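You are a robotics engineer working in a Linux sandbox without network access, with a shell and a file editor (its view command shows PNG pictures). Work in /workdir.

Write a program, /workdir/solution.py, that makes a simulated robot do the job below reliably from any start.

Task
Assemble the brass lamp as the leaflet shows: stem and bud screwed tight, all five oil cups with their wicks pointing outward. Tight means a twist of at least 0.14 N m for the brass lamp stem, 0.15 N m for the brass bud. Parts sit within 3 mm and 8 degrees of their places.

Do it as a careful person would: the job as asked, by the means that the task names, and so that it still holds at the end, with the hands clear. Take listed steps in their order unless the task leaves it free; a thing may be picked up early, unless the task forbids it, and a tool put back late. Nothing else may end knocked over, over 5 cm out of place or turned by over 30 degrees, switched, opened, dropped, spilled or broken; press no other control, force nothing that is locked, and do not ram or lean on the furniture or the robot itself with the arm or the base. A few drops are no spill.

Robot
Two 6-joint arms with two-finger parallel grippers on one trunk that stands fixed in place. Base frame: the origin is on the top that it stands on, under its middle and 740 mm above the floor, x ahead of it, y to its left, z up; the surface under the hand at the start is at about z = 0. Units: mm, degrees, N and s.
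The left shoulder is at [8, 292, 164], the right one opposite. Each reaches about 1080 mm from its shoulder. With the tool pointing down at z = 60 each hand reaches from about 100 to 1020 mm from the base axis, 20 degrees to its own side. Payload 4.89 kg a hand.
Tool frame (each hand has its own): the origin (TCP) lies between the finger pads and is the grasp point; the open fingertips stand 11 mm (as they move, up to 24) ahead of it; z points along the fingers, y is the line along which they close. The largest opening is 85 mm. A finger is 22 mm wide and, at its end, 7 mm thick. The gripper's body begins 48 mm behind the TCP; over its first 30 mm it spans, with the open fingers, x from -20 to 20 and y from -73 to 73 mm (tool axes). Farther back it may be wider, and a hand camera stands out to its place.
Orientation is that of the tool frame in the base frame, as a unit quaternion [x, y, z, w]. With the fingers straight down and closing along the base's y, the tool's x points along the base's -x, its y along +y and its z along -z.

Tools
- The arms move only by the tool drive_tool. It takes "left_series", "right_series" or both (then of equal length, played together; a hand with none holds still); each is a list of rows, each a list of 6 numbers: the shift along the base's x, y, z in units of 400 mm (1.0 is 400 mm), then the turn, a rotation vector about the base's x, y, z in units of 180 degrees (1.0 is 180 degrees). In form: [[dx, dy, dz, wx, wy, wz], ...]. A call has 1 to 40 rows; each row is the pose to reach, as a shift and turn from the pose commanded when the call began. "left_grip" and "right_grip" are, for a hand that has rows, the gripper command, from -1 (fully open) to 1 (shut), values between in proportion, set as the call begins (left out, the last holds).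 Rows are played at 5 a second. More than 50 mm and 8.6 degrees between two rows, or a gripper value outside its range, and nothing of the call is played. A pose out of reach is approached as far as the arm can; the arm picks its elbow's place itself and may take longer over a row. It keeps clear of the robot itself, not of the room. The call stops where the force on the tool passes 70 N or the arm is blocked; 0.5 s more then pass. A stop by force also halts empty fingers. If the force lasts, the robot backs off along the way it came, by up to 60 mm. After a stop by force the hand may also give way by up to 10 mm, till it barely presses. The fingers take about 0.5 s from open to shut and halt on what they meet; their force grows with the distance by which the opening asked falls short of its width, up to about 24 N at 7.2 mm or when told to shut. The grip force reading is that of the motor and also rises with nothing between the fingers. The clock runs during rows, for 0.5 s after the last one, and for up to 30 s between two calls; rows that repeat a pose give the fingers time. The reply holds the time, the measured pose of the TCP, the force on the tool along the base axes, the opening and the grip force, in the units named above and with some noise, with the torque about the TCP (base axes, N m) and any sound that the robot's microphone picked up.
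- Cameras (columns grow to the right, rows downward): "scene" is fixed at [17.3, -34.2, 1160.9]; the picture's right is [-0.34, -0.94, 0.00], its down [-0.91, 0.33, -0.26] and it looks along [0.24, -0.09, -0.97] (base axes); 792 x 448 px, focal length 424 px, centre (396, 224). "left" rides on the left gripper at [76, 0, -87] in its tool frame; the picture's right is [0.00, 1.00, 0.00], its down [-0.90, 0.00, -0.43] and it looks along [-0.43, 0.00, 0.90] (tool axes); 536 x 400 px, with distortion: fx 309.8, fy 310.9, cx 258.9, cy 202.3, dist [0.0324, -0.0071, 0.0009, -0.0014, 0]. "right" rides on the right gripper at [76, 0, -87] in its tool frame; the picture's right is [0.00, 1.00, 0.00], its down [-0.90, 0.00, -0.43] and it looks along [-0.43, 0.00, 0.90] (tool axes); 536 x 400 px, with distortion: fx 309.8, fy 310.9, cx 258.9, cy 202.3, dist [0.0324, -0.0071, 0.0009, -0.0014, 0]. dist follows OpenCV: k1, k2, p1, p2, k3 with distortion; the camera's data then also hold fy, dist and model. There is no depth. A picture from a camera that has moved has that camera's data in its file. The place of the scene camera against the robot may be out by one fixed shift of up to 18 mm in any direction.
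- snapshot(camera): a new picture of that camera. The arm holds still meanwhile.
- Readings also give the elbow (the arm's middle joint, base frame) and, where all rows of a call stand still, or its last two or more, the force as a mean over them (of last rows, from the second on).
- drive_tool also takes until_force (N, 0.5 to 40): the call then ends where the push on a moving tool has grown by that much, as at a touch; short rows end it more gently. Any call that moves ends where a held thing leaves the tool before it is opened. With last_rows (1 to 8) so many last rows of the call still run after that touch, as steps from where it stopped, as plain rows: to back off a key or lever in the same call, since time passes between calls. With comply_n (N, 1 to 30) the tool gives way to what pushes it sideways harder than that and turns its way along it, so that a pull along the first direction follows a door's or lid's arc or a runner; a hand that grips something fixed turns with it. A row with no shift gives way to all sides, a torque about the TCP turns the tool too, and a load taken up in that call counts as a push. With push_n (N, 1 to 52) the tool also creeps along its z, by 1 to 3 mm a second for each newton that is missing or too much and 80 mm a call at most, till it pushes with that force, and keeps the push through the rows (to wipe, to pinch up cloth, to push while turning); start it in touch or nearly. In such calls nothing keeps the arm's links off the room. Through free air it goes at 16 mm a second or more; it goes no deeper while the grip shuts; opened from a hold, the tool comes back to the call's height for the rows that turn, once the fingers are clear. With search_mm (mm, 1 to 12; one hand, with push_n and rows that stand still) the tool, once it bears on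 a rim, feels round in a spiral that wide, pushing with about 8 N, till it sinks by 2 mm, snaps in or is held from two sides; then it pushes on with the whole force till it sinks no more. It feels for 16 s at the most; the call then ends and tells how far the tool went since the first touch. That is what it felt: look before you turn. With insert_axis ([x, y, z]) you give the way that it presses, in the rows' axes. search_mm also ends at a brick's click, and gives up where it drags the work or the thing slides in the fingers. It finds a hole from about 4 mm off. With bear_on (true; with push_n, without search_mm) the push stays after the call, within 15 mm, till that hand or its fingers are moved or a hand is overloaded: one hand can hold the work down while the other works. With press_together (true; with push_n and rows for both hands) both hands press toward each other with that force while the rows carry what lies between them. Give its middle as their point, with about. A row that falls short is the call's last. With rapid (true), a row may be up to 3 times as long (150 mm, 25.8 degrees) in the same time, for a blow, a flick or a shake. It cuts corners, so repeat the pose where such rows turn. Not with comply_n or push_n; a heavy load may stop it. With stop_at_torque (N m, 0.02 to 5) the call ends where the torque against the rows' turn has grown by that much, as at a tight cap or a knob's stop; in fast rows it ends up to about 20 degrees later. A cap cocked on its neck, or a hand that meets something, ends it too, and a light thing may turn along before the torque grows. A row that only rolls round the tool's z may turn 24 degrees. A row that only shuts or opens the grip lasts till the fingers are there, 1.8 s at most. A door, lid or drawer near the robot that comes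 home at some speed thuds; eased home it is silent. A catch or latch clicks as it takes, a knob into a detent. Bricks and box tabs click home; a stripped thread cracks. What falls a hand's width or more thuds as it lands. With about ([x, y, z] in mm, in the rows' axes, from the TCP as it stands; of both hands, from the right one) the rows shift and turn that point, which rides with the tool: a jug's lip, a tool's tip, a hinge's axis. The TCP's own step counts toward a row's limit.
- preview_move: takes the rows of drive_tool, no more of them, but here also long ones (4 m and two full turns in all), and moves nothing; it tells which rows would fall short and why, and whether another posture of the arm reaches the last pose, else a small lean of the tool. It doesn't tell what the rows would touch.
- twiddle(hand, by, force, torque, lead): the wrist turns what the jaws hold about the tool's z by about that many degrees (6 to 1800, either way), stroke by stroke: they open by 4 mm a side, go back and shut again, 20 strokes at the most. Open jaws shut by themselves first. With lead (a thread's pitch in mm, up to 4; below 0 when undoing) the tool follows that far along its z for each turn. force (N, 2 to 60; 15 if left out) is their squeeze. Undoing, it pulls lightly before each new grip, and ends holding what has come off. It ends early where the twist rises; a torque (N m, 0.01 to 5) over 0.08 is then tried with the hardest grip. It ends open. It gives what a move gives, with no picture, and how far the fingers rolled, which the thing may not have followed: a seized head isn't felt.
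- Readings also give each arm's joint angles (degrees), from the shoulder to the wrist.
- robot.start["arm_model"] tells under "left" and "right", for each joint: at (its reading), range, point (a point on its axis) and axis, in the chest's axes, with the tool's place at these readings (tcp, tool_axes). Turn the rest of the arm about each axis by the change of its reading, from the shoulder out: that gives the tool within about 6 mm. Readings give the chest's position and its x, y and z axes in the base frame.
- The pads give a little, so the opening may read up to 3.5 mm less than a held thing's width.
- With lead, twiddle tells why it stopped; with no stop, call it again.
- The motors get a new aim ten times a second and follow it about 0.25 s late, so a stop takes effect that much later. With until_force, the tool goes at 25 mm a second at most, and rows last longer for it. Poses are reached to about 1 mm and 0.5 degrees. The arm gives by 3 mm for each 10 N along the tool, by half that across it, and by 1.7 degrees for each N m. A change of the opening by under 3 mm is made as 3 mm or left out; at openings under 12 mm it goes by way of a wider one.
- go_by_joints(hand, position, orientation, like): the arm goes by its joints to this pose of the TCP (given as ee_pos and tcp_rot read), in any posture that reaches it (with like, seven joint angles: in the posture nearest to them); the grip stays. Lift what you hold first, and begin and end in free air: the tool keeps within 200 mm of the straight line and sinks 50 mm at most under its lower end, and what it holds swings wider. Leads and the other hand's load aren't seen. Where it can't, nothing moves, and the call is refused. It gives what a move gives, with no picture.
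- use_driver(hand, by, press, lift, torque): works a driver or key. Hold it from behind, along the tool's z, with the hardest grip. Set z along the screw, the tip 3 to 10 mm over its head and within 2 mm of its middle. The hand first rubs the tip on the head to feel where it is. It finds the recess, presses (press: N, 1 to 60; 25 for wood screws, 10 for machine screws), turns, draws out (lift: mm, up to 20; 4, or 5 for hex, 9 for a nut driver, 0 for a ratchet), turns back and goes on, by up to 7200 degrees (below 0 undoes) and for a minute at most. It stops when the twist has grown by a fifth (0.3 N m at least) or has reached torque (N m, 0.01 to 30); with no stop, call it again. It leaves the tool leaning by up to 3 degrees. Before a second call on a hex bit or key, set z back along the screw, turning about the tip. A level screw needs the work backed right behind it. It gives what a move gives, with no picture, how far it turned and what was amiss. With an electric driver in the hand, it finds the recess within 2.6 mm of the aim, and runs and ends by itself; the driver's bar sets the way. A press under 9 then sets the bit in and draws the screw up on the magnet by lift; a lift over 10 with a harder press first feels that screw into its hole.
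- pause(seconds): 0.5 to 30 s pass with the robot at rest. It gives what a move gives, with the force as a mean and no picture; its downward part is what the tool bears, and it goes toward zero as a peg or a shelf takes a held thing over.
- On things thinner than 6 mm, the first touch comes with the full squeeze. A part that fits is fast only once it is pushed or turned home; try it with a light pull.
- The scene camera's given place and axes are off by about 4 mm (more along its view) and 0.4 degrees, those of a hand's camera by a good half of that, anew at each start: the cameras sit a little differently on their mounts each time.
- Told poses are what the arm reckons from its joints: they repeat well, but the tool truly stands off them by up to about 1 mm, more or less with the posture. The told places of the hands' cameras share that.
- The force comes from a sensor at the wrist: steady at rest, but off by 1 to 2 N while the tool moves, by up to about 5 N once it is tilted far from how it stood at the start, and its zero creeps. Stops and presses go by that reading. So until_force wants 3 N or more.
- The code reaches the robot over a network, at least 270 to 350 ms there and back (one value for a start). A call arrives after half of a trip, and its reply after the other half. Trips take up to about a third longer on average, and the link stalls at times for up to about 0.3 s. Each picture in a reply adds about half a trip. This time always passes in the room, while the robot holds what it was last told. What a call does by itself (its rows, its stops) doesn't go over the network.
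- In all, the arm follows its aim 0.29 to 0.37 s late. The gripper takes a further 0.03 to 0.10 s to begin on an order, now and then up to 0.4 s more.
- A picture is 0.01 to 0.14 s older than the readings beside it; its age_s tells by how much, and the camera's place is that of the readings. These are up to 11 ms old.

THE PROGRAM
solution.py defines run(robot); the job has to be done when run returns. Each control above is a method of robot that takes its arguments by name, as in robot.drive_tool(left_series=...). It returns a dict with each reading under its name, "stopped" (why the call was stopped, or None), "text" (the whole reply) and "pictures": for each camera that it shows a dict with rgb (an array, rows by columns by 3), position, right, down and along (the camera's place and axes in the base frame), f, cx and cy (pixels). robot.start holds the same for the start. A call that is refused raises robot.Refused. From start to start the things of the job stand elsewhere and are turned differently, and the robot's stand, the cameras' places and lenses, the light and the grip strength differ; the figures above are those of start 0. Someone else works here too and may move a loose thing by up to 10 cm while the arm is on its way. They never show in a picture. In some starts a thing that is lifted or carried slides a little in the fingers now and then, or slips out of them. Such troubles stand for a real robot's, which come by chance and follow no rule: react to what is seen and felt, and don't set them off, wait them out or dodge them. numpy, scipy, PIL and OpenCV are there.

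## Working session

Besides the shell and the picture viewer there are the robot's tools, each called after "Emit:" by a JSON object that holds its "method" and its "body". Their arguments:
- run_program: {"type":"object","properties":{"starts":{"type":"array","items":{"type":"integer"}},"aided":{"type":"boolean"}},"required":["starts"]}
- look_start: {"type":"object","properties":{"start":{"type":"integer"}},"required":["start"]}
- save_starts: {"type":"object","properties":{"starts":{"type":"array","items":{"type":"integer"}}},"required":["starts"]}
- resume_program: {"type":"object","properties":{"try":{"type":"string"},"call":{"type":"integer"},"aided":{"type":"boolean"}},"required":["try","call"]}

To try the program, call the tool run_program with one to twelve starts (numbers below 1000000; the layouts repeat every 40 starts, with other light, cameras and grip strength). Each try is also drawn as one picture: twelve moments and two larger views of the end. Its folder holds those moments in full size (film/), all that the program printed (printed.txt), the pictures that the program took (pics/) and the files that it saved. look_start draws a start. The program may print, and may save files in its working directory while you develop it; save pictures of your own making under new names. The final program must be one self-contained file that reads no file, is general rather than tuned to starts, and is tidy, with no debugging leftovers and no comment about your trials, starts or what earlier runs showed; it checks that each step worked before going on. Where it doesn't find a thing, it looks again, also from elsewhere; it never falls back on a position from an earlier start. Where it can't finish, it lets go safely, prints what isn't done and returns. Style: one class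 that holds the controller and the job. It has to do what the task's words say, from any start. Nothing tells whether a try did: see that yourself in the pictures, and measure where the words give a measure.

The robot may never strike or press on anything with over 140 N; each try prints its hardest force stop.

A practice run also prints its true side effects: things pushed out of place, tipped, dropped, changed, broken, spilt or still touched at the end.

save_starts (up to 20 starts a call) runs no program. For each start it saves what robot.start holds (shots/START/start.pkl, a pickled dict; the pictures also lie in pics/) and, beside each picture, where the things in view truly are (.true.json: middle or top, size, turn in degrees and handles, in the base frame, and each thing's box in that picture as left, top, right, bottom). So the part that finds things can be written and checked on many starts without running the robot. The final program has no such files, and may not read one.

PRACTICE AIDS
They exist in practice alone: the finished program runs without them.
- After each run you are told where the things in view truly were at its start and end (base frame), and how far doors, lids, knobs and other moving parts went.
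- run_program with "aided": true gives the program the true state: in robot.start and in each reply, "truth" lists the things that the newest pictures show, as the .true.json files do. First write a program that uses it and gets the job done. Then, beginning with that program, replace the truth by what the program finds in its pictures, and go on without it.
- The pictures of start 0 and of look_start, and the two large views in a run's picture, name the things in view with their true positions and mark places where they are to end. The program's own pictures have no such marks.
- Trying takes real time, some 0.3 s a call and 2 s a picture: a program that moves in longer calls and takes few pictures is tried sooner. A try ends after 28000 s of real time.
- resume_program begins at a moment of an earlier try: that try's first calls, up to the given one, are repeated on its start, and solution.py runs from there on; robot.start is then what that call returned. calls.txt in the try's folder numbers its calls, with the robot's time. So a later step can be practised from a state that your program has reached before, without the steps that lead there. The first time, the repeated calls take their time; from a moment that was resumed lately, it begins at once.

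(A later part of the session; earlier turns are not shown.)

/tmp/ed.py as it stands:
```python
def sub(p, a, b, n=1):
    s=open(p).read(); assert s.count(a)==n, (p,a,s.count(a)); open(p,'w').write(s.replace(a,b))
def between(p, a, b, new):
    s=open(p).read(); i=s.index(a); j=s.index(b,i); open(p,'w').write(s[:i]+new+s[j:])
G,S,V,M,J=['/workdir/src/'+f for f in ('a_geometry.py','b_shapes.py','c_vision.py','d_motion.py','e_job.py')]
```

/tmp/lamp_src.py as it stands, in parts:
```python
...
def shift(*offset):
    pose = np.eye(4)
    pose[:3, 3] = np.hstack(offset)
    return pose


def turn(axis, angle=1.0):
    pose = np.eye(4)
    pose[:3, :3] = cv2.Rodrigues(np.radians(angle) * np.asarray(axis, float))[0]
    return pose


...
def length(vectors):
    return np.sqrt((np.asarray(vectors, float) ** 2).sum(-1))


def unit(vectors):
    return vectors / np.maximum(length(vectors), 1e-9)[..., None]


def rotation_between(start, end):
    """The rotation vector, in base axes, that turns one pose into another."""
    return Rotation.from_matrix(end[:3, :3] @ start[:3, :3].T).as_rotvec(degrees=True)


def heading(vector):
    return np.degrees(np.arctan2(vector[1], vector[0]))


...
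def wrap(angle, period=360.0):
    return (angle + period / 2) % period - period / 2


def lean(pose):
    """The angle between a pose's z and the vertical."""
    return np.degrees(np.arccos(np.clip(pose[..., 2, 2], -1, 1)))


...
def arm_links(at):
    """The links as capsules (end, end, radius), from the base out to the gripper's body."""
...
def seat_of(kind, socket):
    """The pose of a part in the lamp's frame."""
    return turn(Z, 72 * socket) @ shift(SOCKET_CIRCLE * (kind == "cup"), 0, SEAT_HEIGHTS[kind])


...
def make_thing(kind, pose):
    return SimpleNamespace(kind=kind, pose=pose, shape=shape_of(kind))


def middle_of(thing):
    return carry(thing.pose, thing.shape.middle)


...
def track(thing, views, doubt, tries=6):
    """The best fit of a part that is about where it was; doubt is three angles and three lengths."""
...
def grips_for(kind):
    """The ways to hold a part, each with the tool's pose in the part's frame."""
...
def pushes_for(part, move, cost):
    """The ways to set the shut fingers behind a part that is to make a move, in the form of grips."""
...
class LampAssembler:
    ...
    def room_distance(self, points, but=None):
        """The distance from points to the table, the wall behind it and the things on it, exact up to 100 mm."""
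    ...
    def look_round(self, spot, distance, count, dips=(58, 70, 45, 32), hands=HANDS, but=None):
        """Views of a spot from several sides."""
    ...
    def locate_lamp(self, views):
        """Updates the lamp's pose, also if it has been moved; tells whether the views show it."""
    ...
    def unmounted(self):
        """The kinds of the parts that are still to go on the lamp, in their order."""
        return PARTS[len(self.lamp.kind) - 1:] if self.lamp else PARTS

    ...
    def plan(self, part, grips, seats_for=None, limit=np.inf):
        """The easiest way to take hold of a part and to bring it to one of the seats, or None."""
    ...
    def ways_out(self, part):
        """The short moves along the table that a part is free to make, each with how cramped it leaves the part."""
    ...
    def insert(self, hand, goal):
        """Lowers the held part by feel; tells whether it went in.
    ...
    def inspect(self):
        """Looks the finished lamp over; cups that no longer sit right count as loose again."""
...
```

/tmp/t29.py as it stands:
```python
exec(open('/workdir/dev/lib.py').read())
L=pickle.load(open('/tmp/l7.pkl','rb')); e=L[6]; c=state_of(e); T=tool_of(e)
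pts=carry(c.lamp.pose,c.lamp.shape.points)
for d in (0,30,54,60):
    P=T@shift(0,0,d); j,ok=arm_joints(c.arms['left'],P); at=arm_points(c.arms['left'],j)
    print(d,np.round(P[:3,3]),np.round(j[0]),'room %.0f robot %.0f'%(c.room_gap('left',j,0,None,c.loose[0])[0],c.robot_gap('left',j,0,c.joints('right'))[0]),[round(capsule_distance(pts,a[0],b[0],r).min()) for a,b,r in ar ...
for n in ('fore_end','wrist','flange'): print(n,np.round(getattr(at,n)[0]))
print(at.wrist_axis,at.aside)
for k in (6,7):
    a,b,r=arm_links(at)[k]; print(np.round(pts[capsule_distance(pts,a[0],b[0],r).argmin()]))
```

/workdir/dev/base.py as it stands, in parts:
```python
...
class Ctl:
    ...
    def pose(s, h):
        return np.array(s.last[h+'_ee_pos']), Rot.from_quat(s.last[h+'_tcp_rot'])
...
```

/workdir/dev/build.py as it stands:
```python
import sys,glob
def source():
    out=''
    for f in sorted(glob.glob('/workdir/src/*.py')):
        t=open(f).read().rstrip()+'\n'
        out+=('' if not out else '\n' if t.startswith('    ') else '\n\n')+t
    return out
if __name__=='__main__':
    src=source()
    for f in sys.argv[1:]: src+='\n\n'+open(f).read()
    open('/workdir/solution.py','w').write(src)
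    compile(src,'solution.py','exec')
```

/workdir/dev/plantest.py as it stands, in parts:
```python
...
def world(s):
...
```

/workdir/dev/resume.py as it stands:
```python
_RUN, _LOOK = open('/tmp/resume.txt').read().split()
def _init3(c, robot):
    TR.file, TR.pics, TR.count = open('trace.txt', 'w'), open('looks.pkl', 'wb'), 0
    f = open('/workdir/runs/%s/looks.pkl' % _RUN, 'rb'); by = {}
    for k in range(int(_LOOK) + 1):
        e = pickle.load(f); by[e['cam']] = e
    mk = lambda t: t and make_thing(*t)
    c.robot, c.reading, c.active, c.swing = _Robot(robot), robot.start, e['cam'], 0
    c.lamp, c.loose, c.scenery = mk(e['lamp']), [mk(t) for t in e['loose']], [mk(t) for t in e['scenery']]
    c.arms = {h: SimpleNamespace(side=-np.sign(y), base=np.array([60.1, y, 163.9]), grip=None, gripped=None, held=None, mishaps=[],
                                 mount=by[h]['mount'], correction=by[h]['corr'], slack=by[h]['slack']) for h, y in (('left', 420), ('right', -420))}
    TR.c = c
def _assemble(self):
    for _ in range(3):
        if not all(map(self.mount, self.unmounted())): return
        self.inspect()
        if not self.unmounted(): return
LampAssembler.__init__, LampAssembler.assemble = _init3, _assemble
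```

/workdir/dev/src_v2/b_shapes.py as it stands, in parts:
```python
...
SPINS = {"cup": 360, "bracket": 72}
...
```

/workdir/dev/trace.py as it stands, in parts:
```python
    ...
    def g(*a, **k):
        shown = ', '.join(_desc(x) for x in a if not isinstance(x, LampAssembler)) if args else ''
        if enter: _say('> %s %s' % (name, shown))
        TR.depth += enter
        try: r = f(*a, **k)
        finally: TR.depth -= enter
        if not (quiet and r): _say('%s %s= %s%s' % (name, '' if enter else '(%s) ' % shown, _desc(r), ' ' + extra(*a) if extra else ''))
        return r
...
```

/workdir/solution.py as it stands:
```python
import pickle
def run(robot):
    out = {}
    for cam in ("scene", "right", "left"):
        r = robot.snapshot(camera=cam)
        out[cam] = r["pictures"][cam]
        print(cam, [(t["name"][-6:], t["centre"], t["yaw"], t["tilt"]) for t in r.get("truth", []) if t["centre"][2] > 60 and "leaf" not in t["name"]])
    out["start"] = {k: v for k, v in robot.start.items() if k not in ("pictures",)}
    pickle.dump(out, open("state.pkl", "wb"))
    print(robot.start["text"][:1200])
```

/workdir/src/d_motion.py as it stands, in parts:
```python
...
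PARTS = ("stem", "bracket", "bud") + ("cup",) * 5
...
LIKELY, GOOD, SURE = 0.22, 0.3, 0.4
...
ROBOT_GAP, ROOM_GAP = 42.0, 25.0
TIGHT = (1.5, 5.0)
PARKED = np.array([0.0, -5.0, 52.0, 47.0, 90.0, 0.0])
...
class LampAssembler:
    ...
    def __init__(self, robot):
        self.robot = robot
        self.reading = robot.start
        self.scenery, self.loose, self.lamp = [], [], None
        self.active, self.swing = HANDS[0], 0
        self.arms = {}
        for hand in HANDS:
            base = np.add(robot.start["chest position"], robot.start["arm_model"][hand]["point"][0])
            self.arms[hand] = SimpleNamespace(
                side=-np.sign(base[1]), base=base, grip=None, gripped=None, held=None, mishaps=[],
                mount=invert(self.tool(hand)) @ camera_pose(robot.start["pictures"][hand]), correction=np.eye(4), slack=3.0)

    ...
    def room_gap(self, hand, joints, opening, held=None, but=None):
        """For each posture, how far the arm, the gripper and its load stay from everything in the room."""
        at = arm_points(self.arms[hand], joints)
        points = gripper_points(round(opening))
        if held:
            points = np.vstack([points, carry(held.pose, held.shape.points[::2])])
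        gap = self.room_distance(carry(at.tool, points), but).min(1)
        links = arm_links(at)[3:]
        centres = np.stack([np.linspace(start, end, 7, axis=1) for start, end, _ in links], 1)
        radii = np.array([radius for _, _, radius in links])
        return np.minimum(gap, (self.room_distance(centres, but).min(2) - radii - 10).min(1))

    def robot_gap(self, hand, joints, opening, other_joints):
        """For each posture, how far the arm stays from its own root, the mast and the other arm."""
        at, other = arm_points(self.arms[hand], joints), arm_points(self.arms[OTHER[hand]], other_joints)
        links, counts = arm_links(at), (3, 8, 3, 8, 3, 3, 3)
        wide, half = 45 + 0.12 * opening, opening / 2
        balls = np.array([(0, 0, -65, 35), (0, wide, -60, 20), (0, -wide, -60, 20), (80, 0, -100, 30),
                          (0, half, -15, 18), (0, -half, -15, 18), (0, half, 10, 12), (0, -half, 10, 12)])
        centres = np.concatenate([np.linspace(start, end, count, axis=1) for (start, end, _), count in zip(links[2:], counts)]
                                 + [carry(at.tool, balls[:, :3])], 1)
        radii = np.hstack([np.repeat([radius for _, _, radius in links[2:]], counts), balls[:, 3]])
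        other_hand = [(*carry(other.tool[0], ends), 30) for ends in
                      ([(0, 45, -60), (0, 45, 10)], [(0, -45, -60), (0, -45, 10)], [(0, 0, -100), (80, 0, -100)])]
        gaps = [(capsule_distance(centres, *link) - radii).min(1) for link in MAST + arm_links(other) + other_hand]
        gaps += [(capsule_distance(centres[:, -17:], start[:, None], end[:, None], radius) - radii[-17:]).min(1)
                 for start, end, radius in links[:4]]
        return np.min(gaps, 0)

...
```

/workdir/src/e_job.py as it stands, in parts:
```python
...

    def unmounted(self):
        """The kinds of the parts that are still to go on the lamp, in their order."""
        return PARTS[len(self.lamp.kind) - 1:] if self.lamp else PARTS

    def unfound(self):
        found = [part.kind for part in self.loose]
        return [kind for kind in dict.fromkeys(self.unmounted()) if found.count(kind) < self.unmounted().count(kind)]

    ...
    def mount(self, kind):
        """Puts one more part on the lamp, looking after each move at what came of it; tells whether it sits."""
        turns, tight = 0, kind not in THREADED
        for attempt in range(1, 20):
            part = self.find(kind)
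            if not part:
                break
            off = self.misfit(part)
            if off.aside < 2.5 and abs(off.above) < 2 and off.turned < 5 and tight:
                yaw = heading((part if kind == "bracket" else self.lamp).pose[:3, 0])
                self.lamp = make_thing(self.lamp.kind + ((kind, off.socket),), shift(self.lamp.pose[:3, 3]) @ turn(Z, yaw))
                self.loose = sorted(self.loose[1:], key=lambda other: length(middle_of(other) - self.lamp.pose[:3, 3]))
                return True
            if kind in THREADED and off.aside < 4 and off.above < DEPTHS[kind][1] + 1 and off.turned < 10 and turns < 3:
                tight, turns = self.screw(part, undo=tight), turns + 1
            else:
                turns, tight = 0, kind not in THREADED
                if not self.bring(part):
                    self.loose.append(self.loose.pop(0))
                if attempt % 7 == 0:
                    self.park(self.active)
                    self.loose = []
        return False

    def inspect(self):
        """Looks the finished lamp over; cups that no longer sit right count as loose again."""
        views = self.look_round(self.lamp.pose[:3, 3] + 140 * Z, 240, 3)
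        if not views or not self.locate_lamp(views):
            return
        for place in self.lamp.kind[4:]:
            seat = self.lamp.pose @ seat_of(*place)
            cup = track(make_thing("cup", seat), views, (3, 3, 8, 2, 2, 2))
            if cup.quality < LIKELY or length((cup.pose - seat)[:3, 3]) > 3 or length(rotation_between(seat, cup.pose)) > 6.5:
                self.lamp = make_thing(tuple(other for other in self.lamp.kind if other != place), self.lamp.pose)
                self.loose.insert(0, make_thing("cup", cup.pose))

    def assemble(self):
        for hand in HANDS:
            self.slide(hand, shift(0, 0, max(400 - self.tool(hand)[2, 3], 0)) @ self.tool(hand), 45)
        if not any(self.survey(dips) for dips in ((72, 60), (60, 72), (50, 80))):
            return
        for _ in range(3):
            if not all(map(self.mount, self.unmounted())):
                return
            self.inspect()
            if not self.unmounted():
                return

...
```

```bash
cd /workdir && cat > /tmp/e36.py <<'EOF'
exec(open('/tmp/ed.py').read())
between(M,'        links = arm_links(at)[3:]\n        centres = np.stack','    def robot_gap','''        links = arm_links(at)[3:]
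        centres = np.stack([np.linspace(start - END_CAP * unit(end - start), end, 9, axis=1) for start, end, _ in links], 1)
        radii = np.add([radius for _, _, radius in links], LINK_GAPS)
        return np.minimum(gap, (self.room_distance(centres, but).min(2) - radii).min(1))

''')
sub(M,'TIGHT = (1.5, 5.0)','''END_CAP, LINK_GAPS = 25.0, (20, 20, 25, 22, 20, 10)
TIGHT = (1.5, 5.0)''')
between(J,'    def unmounted(self):','    def unfound','''    def unmounted(self):
        """The kinds of the parts that are still to go on the lamp, in their order."""
        mounted = [kind for kind, _ in self.lamp.kind] if self.lamp else []
        return [kind for k, kind in enumerate(PARTS) if PARTS[:k].count(kind) >= mounted.count(kind)]

''')
between(J,'    def inspect(self):','    def assemble','''    def inspect(self):
        """Looks the finished lamp over; what no longer sits right or may have been turned loose counts as loose again."""
        views = self.look_round(self.lamp.pose[:3, 3] + 140 * Z, 240, 3)
        if not views or not self.locate_lamp(views):
            return
        for place in self.lamp.kind:
            seat = self.lamp.pose @ seat_of(*place)
            part, wrong = make_thing(place[0], seat), False
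            if part.kind == "bud":
                wrong = wrap(heading(seat[:3, 0]) - self.tight_heading, SPINS["bracket"]) > 2
            elif part.kind == "cup":
                part = track(part, views, (3, 3, 8, 2, 2, 2))
                wrong = (part.quality < LIKELY or length((part.pose - seat)[:3, 3]) > 3
                         or length(rotation_between(seat, part.pose)) > 6.5)
            if wrong:
                self.lamp = make_thing(tuple(other for other in self.lamp.kind if other != place), self.lamp.pose)
                self.loose.insert(0, make_thing(part.kind, part.pose))

''')
sub(J,'''                self.loose = sorted(self.loose[1:],''','''                self.tight_heading = yaw if kind == "bud" else self.tight_heading
                self.loose = sorted(self.loose[1:],''')
sub(M,'self.scenery, self.loose, self.lamp = [], [], None','self.scenery, self.loose, self.lamp, self.tight_heading = [], [], None, None')
sub('/workdir/dev/resume.py','    TR.c = c','    TR.c = c; c.tight_heading = heading(c.lamp.pose[:3, 0])')
EOF
python3 /tmp/e36.py; python3 /tmp/t29.py | head -4; timeout 550 python3 dev/plantest.py "range(40)" | cut -c1-130
```

```text
0 [  58. -265.   86.] [ 69.  29. 104. 146.  63. -62.] room 15 robot 71 [328, 321, 328, 331, 365, 56, 45, 97, 131]
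30 [  47. -276.   60.] [ 71.  32. 103. 150.  63. -61.] room -4 robot 57 [328, 321, 329, 324, 345, 44, 30, 87, 131]
54 [  39. -284.   39.] [ 72.  35. 102. 152.  64. -60.] room -13 robot 47 [328, 321, 329, 318, 329, 26, 23, 84, 131]
60 [  36. -286.   34.] [ 72.  36. 102. 153.  64. -59.] room -13 robot 43 [328, 321, 329, 316, 325, 21, 17, 84, 131]
15 cup [ 301. -176.   13.] lean 47 NO PLAN  DIRECT None 1.5s
24 cup [ 365. -223.   14.] lean 47 NO PLAN  DIRECT None 3.7s
7 cup [ 331. -172.   13.] lean 47 NO PLAN  DIRECT None 1.1s
25 cup [ 166. -256.   14.] lean 47 left sw 1 cost 72 pitch 30 tilt 20 w 42 op 58 lamp_seats  DIRECT 72 0.5s
37 cup [ 86. -25.  17.] lean 0 left sw 0 cost 73 pitch -30 tilt 30 w 42 op 58 lamp_seats  DIRECT 73 16.1s
8 cup [ 163. -331.   14.] lean 47 NO PLAN  DIRECT None 0.9s
24 cup [ 170. -351.   17.] lean 0 left sw 0 cost 63 pitch -15 tilt 15 w 51 op 66 lamp_seats  3.7s
36 cup [ 376. -288.   14.] lean 47 NO PLAN  DIRECT None 3.4s
18 cup [ 493. -292.   13.] lean 47 right sw 0 cost 51 pitch -45 tilt 15 w 42 op 58 table_seats  DIRECT None 2.4s
22 cup [ 180. -473.   13.] lean 47 NO PLAN  DIRECT None 1.1s
23 cup [ 457. -307.   14.] lean 47 NO PLAN  DIRECT None 2.4s
28 cup [ 160. -517.   14.] lean 47 right sw 1 cost 101 pitch 90 tilt 44 w 42 op 51 lamp_seats  DIRECT 101 1.4s
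38 cup [ 161. -288.   14.] lean 47 left sw 1 cost 88 pitch 30 tilt 22 w 51 op 60 lamp_seats  DIRECT 88 0.6s
39 cup [ 491. -365.   14.] lean 47 NO PLAN  DIRECT None 2.8s
2 cup [ 296. -454.   13.] lean 47 NO PLAN  DIRECT None 0.6s
17 cup [ 161. -355.   14.] lean 47 left sw 0 cost 81 pitch 15 tilt 32 w 42 op 51 lamp_seats  DIRECT 81 1.5s
20 cup [ 175. -363.   13.] lean 47 left sw 0 cost 200 pitch -60 tilt 14 w 51 op 60 table_seats  DIRECT None 0.7s
28 cup [ 305. -560.   13.] lean 47 right sw 0 cost 32 pitch 45 tilt 17 w 42 op 58 table_seats  DIRECT None 0.6s
33 cup [ 494. -292.   13.] lean 47 right sw 0 cost 62 pitch -15 tilt 32 w 51 op 66 lamp_seats  0.6s
35 cup [ 495. -386.   13.] lean 47 NO PLAN  DIRECT None 1.1s
463.016 MB
```

```bash
cd /workdir && cat > /tmp/t32.py <<'EOF'
import sys; sys.argv=sys.argv[:1]; __name__='x'; exec(open('/workdir/dev/plantest.py').read())
full=(('foot',0),('stem',0),('bracket',0),('bud',0))
for rep in range(2):
  for s in (15,24,7,8,36,22,23,39,2,35,17,20,18,33,25):
    c=world(s); c.lamp=make_thing(full+tuple(('cup',k) for k in range(3)),shift(c.lamp.pose[:3,3])@turn(Z,180)); c.loose=[p for p in c.loose if p.kind=='cup' and lean(p.pose)>20]
    for p in c.loose:
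        pl=c.plan(p,grips_for('cup'),c.table_seats)
        if pl and pl.cost-pl.grip.cost<85: continue
        t0=time.time(); best=SimpleNamespace(cost=np.inf,grip=None)
        for move,cost in c.ways_out(p)[:8]: best=c.plan(p,pushes_for(p,move,cost),None,best.cost) or best
        print(s,np.round(middle_of(p)[:2]),best.grip and '%s c%.0f dir %.0f'%(best.hand,best.cost,heading(best.grip.move)),'%.0fs'%(time.time()-t0),end=' | ',flush=True)
c=world(7); c.lamp=make_thing(full[:3]+tuple(('cup',k) for k in range(5)),shift(c.lamp.pose[:3,3])@turn(Z,180)); p=make_thing('bud',c.lamp.pose@seat_of('bud',0)); c.loose=[p]
print(c.unmounted(),c.plan(p,[g for g in grips_for('bud') if g.pitch==0]).cost)
EOF
timeout 570 python3 /tmp/t32.py; python3 dev/build.py dev/trace.py
```

```text
24 [ 368. -224.] left c33 dir 135 10s | 24 [ 499. -444.] right c35 dir 15 6s | 7 [ 331. -172.] left c34 dir 120 11s | 8 [ 163. -331.] left c56 dir 105 4s | 36 [ 501. -387.] right c32 dir -75 10s | 2 [ 298. -454.] right c47 dir -120 12s | 17 [ 157. -354.] left c88 dir 105 7s | 17 [ 323. -150.] right c22 dir 15 3s | 24 [ 365. -223.] left c36 dir 75 10s | 7 [ 329. -172.] left c35 dir 75 9s | 8 [ 163. -331.] left c62 dir 105 3s | 22 [ 179. -473.] right c71 dir -90 3s | 23 [390. -63.] left c17 dir 15 0s | 17 [ 160. -356.] left c69 dir 105 7s | 17 [ 319. -150.] right c28 dir 15 4s | 18 [ 387. -459.] right c37 dir -135 7s | 25 [ 166. -258.] left c49 dir 120 7s | ['bud'] 0.06960765469201248
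```

Emit:
{"method": "run_program", "body": {"starts": [40,41,44,45,46,50,51], "aided": true}}

```text
start 40: the program ran to its end; ended at 1027 s after 301 calls; force stops 0; side effects: none; picture: runs/027_start40/film.png
truly, at the start (base frame, mm): brass lamp foot middle [279.0, 54.0, 24.0], turned -79.0 degrees; five-armed brass bracket middle [335.0, 307.0, 33.0], turned -91.0 degrees; brass oil cup middle [531.0, -295.0, 15.0], turned 151.0 degrees; brass oil cup middle [113.0, -126.0, 15.0], turned 118.0 degrees; brass oil cup middle [326.0, -245.0, 24.0], turned -90.0 degrees; brass oil cup middle [44.0, -282.0, 15.0], turned 40.0 degrees; brass lamp stem middle [210.0, 239.0, 80.0], turned -91.0 degrees; brass bud middle [212.0, 349.0, 42.0], turned -91.0 degrees; brass lamp leaflet middle [595.0, 1.0, 133.0], turned -93.0 degrees
truly, at the end (base frame, mm): brass lamp foot middle [278.0, 55.0, 24.0], turned -98.0 degrees; five-armed brass bracket middle [277.0, 62.0, 134.0], turned -161.0 degrees; brass oil cup middle [206.0, 55.0, 145.0], turned -89.0 degrees; brass oil cup middle [256.0, 125.0, 145.0], turned -161.0 degrees; brass oil cup middle [338.0, 14.0, 145.0], turned 54.0 degrees; brass lamp stem middle [278.0, 55.0, 96.0], turned -137.0 degrees; brass bud middle [278.0, 55.0, 169.0], turned -153.0 degrees
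The lamp is assembled.
cpu 129 s, 560 MB, 94 looks

start 41: the program ran to its end; ended at 1189 s after 361 calls; force stops 0; side effects: none; picture: runs/027_start41/film.png
truly, at the start (base frame, mm): brass lamp foot middle [291.0, 109.0, 24.0], turned -103.0 degrees; five-armed brass bracket middle [348.0, 385.0, 33.0], turned -99.0 degrees; brass oil cup middle [227.0, -79.0, 10.0], turned 66.0 degrees; brass oil cup middle [445.0, 32.0, 15.0], turned -126.0 degrees; brass oil cup middle [326.0, -195.0, 24.0], turned -90.0 degrees; brass oil cup middle [551.0, -212.0, 15.0], turned 169.0 degrees; brass oil cup middle [168.0, -206.0, 15.0], turned -11.0 degrees; brass lamp stem middle [214.0, 335.0, 80.0], turned -99.0 degrees; brass bud middle [232.0, 444.0, 42.0], turned -99.0 degrees; brass lamp leaflet middle [603.0, 84.0, 133.0], turned -93.0 degrees; oil cup board middle [330.0, -215.0, 10.0], turned -90.0 degrees; stem board middle [309.0, 391.0, 16.0], turned -99.0 degrees
truly, at the end (base frame, mm): brass lamp foot middle [288.0, 112.0, 24.0], turned -114.0 degrees; five-armed brass bracket middle [286.0, 119.0, 134.0], turned -165.0 degrees; brass oil cup middle [269.0, 182.0, 145.0], turned -165.0 degrees; brass oil cup middle [216.0, 117.0, 145.0], turned -94.0 degrees; brass oil cup middle [262.0, 44.0, 145.0], turned -20.0 degrees; brass oil cup middle [348.0, 152.0, 145.0], turned 123.0 degrees; brass oil cup middle [344.0, 67.0, 145.0], turned 51.0 degrees; brass lamp stem middle [288.0, 112.0, 96.0], turned -115.0 degrees; brass bud middle [288.0, 112.0, 169.0], turned 160.0 degrees
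The lamp is assembled.
cpu 144 s, 534 MB, 108 looks

start 44: the program ran to its end; ended at 1035 s after 299 calls; force stops 0; side effects: none; picture: runs/027_start44/film.png
truly, at the start (base frame, mm): brass lamp foot middle [276.0, 71.0, 24.0], turned -86.0 degrees; five-armed brass bracket middle [341.0, 318.0, 33.0], turned -89.0 degrees; brass oil cup middle [124.0, 26.0, 15.0], turned -121.0 degrees; brass oil cup middle [325.0, -195.0, 24.0], turned -90.0 degrees; brass oil cup middle [273.0, -63.0, 15.0], turned -153.0 degrees; brass oil cup middle [354.0, -351.0, 9.0], turned 49.0 degrees; brass lamp stem middle [217.0, 247.0, 80.0], turned -89.0 degrees; brass bud middle [216.0, 357.0, 42.0], turned -89.0 degrees; brass lamp leaflet middle [598.0, 43.0, 133.0], turned -91.0 degrees; stem board middle [301.0, 318.0, 16.0], turned -89.0 degrees
truly, at the end (base frame, mm): brass lamp foot middle [274.0, 73.0, 24.0], turned -101.0 degrees; five-armed brass bracket middle [273.0, 79.0, 134.0], turned -162.0 degrees; brass oil cup middle [332.0, 30.0, 145.0], turned 51.0 degrees; brass oil cup middle [253.0, 142.0, 145.0], turned -162.0 degrees; brass oil cup middle [251.0, 4.0, 145.0], turned -19.0 degrees; brass oil cup middle [334.0, 115.0, 145.0], turned 126.0 degrees; brass oil cup middle [201.0, 73.0, 145.0], turned -90.0 degrees; brass lamp stem middle [274.0, 73.0, 96.0], turned -129.0 degrees; brass bud middle [274.0, 73.0, 169.0], turned -122.0 degrees
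The lamp is assembled.
cpu 127 s, 541 MB, 87 looks

start 45: the program ran to its end; ended at 1192 s after 352 calls; force stops 0; side effects: none; picture: runs/027_start45/film.png
truly, at the start (base frame, mm): brass lamp foot middle [339.0, 54.0, 24.0], turned -80.0 degrees; five-armed brass bracket middle [334.0, 359.0, 33.0], turned -94.0 degrees; brass oil cup middle [240.0, -145.0, 24.0], turned -90.0 degrees; brass oil cup middle [325.0, -195.0, 24.0], turned -90.0 degrees; brass oil cup middle [158.0, -139.0, 9.0], turned -77.0 degrees; brass oil cup middle [486.0, -288.0, 9.0], turned 127.0 degrees; brass lamp stem middle [205.0, 297.0, 80.0], turned -94.0 degrees; brass bud middle [213.0, 407.0, 42.0], turned -94.0 degrees; brass lamp leaflet middle [599.0, 43.0, 133.0], turned -89.0 degrees; oil cup board middle [330.0, -215.0, 10.0], turned -90.0 degrees; stem board middle [295.0, 361.0, 16.0], turned -94.0 degrees
truly, at the end (base frame, mm): brass lamp foot middle [337.0, 55.0, 24.0], turned -83.0 degrees; five-armed brass bracket middle [335.0, 60.0, 134.0], turned -163.0 degrees; brass oil cup middle [264.0, 56.0, 145.0], turned -91.0 degrees; brass oil cup middle [394.0, 11.0, 145.0], turned 53.0 degrees; brass oil cup middle [313.0, -13.0, 145.0], turned -18.0 degrees; brass oil cup middle [316.0, 124.0, 145.0], turned -163.0 degrees; brass oil cup middle [396.0, 96.0, 145.0], turned 123.0 degrees; brass lamp stem middle [337.0, 55.0, 96.0], turned -126.0 degrees; brass bud middle [337.0, 55.0, 169.0], turned -75.0 degrees
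The lamp is assembled.
cpu 145 s, 551 MB, 108 looks

start 46: the program ran to its end; ended at 967 s after 282 calls; force stops 0; side effects: none; picture: runs/027_start46/film.png
truly, at the start (base frame, mm): brass lamp foot middle [291.0, 5.0, 24.0], turned -82.0 degrees; five-armed brass bracket middle [345.0, 270.0, 33.0], turned -84.0 degrees; brass oil cup middle [577.0, -365.0, 15.0], turned 80.0 degrees; brass oil cup middle [401.0, -141.0, 15.0], turned 14.0 degrees; brass oil cup middle [306.0, -307.0, 24.0], turned -94.0 degrees; brass oil cup middle [159.0, -231.0, 15.0], turned 106.0 degrees; brass oil cup middle [466.0, -321.0, 10.0], turned -164.0 degrees; brass lamp stem middle [229.0, 187.0, 80.0], turned -84.0 degrees; brass bud middle [217.0, 296.0, 42.0], turned -84.0 degrees; brass lamp leaflet middle [596.0, -45.0, 133.0], turned -90.0 degrees; oil cup board middle [309.0, -327.0, 10.0], turned -94.0 degrees
truly, at the end (base frame, mm): brass lamp foot middle [291.0, 6.0, 24.0], turned -88.0 degrees; five-armed brass bracket middle [285.0, 7.0, 134.0], turned -90.0 degrees; brass oil cup middle [349.0, 49.0, 145.0], turned 126.0 degrees; brass oil cup middle [349.0, -36.0, 145.0], turned 54.0 degrees; brass oil cup middle [218.0, 6.0, 145.0], turned -90.0 degrees; brass oil cup middle [268.0, 75.0, 145.0], turned -162.0 degrees; brass oil cup middle [268.0, -63.0, 145.0], turned -18.0 degrees; brass lamp stem middle [291.0, 6.0, 96.0], turned -92.0 degrees; brass bud middle [291.0, 6.0, 169.0], turned -106.0 degrees
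The lamp is assembled.
cpu 126 s, 538 MB, 88 looks

start 50: the program ran to its end; ended at 1096 s after 341 calls; force stops 0; side effects: none; picture: runs/027_start50/film.png
truly, at the start (base frame, mm): brass lamp foot middle [310.0, -117.0, 24.0], turned -90.0 degrees; five-armed brass bracket middle [351.0, 213.0, 33.0], turned -90.0 degrees; brass oil cup middle [115.0, -242.0, 15.0], turned 137.0 degrees; brass oil cup middle [515.0, -449.0, 15.0], turned 86.0 degrees; brass oil cup middle [326.0, -345.0, 24.0], turned -90.0 degrees; brass oil cup middle [450.0, -219.0, 12.0], turned 61.0 degrees; brass oil cup middle [485.0, -363.0, 15.0], turned -62.0 degrees; brass lamp stem middle [227.0, 143.0, 80.0], turned -90.0 degrees; brass bud middle [228.0, 253.0, 42.0], turned -90.0 degrees; brass lamp leaflet middle [607.0, -71.0, 133.0], turned -89.0 degrees; oil cup board middle [330.0, -365.0, 10.0], turned -90.0 degrees; stem board middle [312.0, 213.0, 16.0], turned -90.0 degrees
truly, at the end (base frame, mm): brass lamp foot middle [309.0, -116.0, 24.0], turned -93.0 degrees; five-armed brass bracket middle [308.0, -110.0, 134.0], turned -161.0 degrees; brass oil cup middle [369.0, -158.0, 145.0], turned 55.0 degrees; brass oil cup middle [237.0, -116.0, 145.0], turned -89.0 degrees; brass oil cup middle [287.0, -46.0, 145.0], turned -161.0 degrees; brass oil cup middle [368.0, -72.0, 145.0], turned 127.0 degrees; brass oil cup middle [288.0, -185.0, 145.0], turned -18.0 degrees; brass lamp stem middle [309.0, -116.0, 96.0], turned -93.0 degrees; brass bud middle [309.0, -116.0, 169.0], turned -127.0 degrees
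The lamp is assembled.
cpu 142 s, 543 MB, 105 looks

start 51: the program ran to its end; ended at 947 s after 278 calls; force stops 0; side effects: none; picture: runs/027_start51/film.png
truly, at the start (base frame, mm): brass lamp foot middle [334.0, -2.0, 24.0], turned -112.0 degrees; five-armed brass bracket middle [344.0, 284.0, 33.0], turned -105.0 degrees; brass oil cup middle [113.0, -207.0, 15.0], turned -170.0 degrees; brass oil cup middle [503.0, -326.0, 9.0], turned 91.0 degrees; brass oil cup middle [326.0, -295.0, 24.0], turned -90.0 degrees; brass oil cup middle [370.0, -485.0, 15.0], turned -93.0 degrees; brass oil cup middle [295.0, -168.0, 9.0], turned 172.0 degrees; brass lamp stem middle [206.0, 249.0, 80.0], turned -105.0 degrees; brass bud middle [235.0, 355.0, 42.0], turned -105.0 degrees; brass lamp leaflet middle [590.0, -42.0, 133.0], turned -92.0 degrees; oil cup board middle [330.0, -315.0, 10.0], turned -90.0 degrees; stem board middle [307.0, 295.0, 16.0], turned -105.0 degrees
truly, at the end (base frame, mm): brass lamp foot middle [332.0, -1.0, 24.0], turned -118.0 degrees; five-armed brass bracket middle [330.0, 5.0, 134.0], turned -163.0 degrees; brass oil cup middle [390.0, -44.0, 145.0], turned 53.0 degrees; brass oil cup middle [310.0, 68.0, 145.0], turned -163.0 degrees; brass oil cup middle [308.0, -70.0, 145.0], turned -20.0 degrees; brass oil cup middle [259.0, 0.0, 145.0], turned -91.0 degrees; brass oil cup middle [391.0, 41.0, 145.0], turned 125.0 degrees; brass lamp stem middle [332.0, -1.0, 96.0], turned -134.0 degrees; brass bud middle [332.0, -1.0, 169.0], turned -173.0 degrees
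The lamp is assembled.
cpu 120 s, 544 MB, 87 looks
```

```bash
cd /workdir; ls runs | tail -12; wc -l src/*.py solution.py; python3 dev/tight.py 027; cat /tmp/t31.py
```

```text
023_start7
023_start8
024_start17
025_start7
026_start7
027_start40
027_start41
027_start44
027_start45
027_start46
027_start50
027_start51
   207 src/a_geometry.py
   138 src/b_shapes.py
   415 src/c_vision.py
   277 src/d_motion.py
   534 src/e_job.py
  1657 solution.py
  3228 total
027_start40 n4 t664 1,0,0 | end (1, 0, 0)
027_start41 n3 t633 -2,-,- | n4 t644 -2,0,0 | end (-2, -1, -1)
027_start44 n4 t641 0,0,0 | end (0, 0, 0)
027_start45 n4 t688 -1,0,0 | end (-1, 0, 0)
027_start46 n4 t598 0,0,0 | end (0, 0, 0)
027_start50 n4 t612 0,0,0 | end (0, 0, 0)
027_start51 n3 t592 -2,-,- | n4 t605 -2,0,0 | end (-1, 0, 0)
import pickle,glob,os,re
S=pickle.load(open('/workdir/runs/026_start7/state.pkl','rb'))['start']; print(list(S))
for run in sorted(glob.glob('/workdir/runs/01[89]_*')+glob.glob('/workdir/runs/02[0-5]_*')):
    if not os.path.exists(run+'/looks.pkl'): continue
    f=open(run+'/looks.pkl','rb'); seen=set(); out=[]
    while True:
        try: e=pickle.load(f)
        except EOFError: break
        for l in e['reading'].get('text','').split('\n'):
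            if re.search('press|leant|thud|sound|heard|click|crack',l) and l not in seen: seen.add(l); out.append('%d %s'%(e['reading']['time'],l[-60:]))
    if out: print(os.path.basename(run),out)
```

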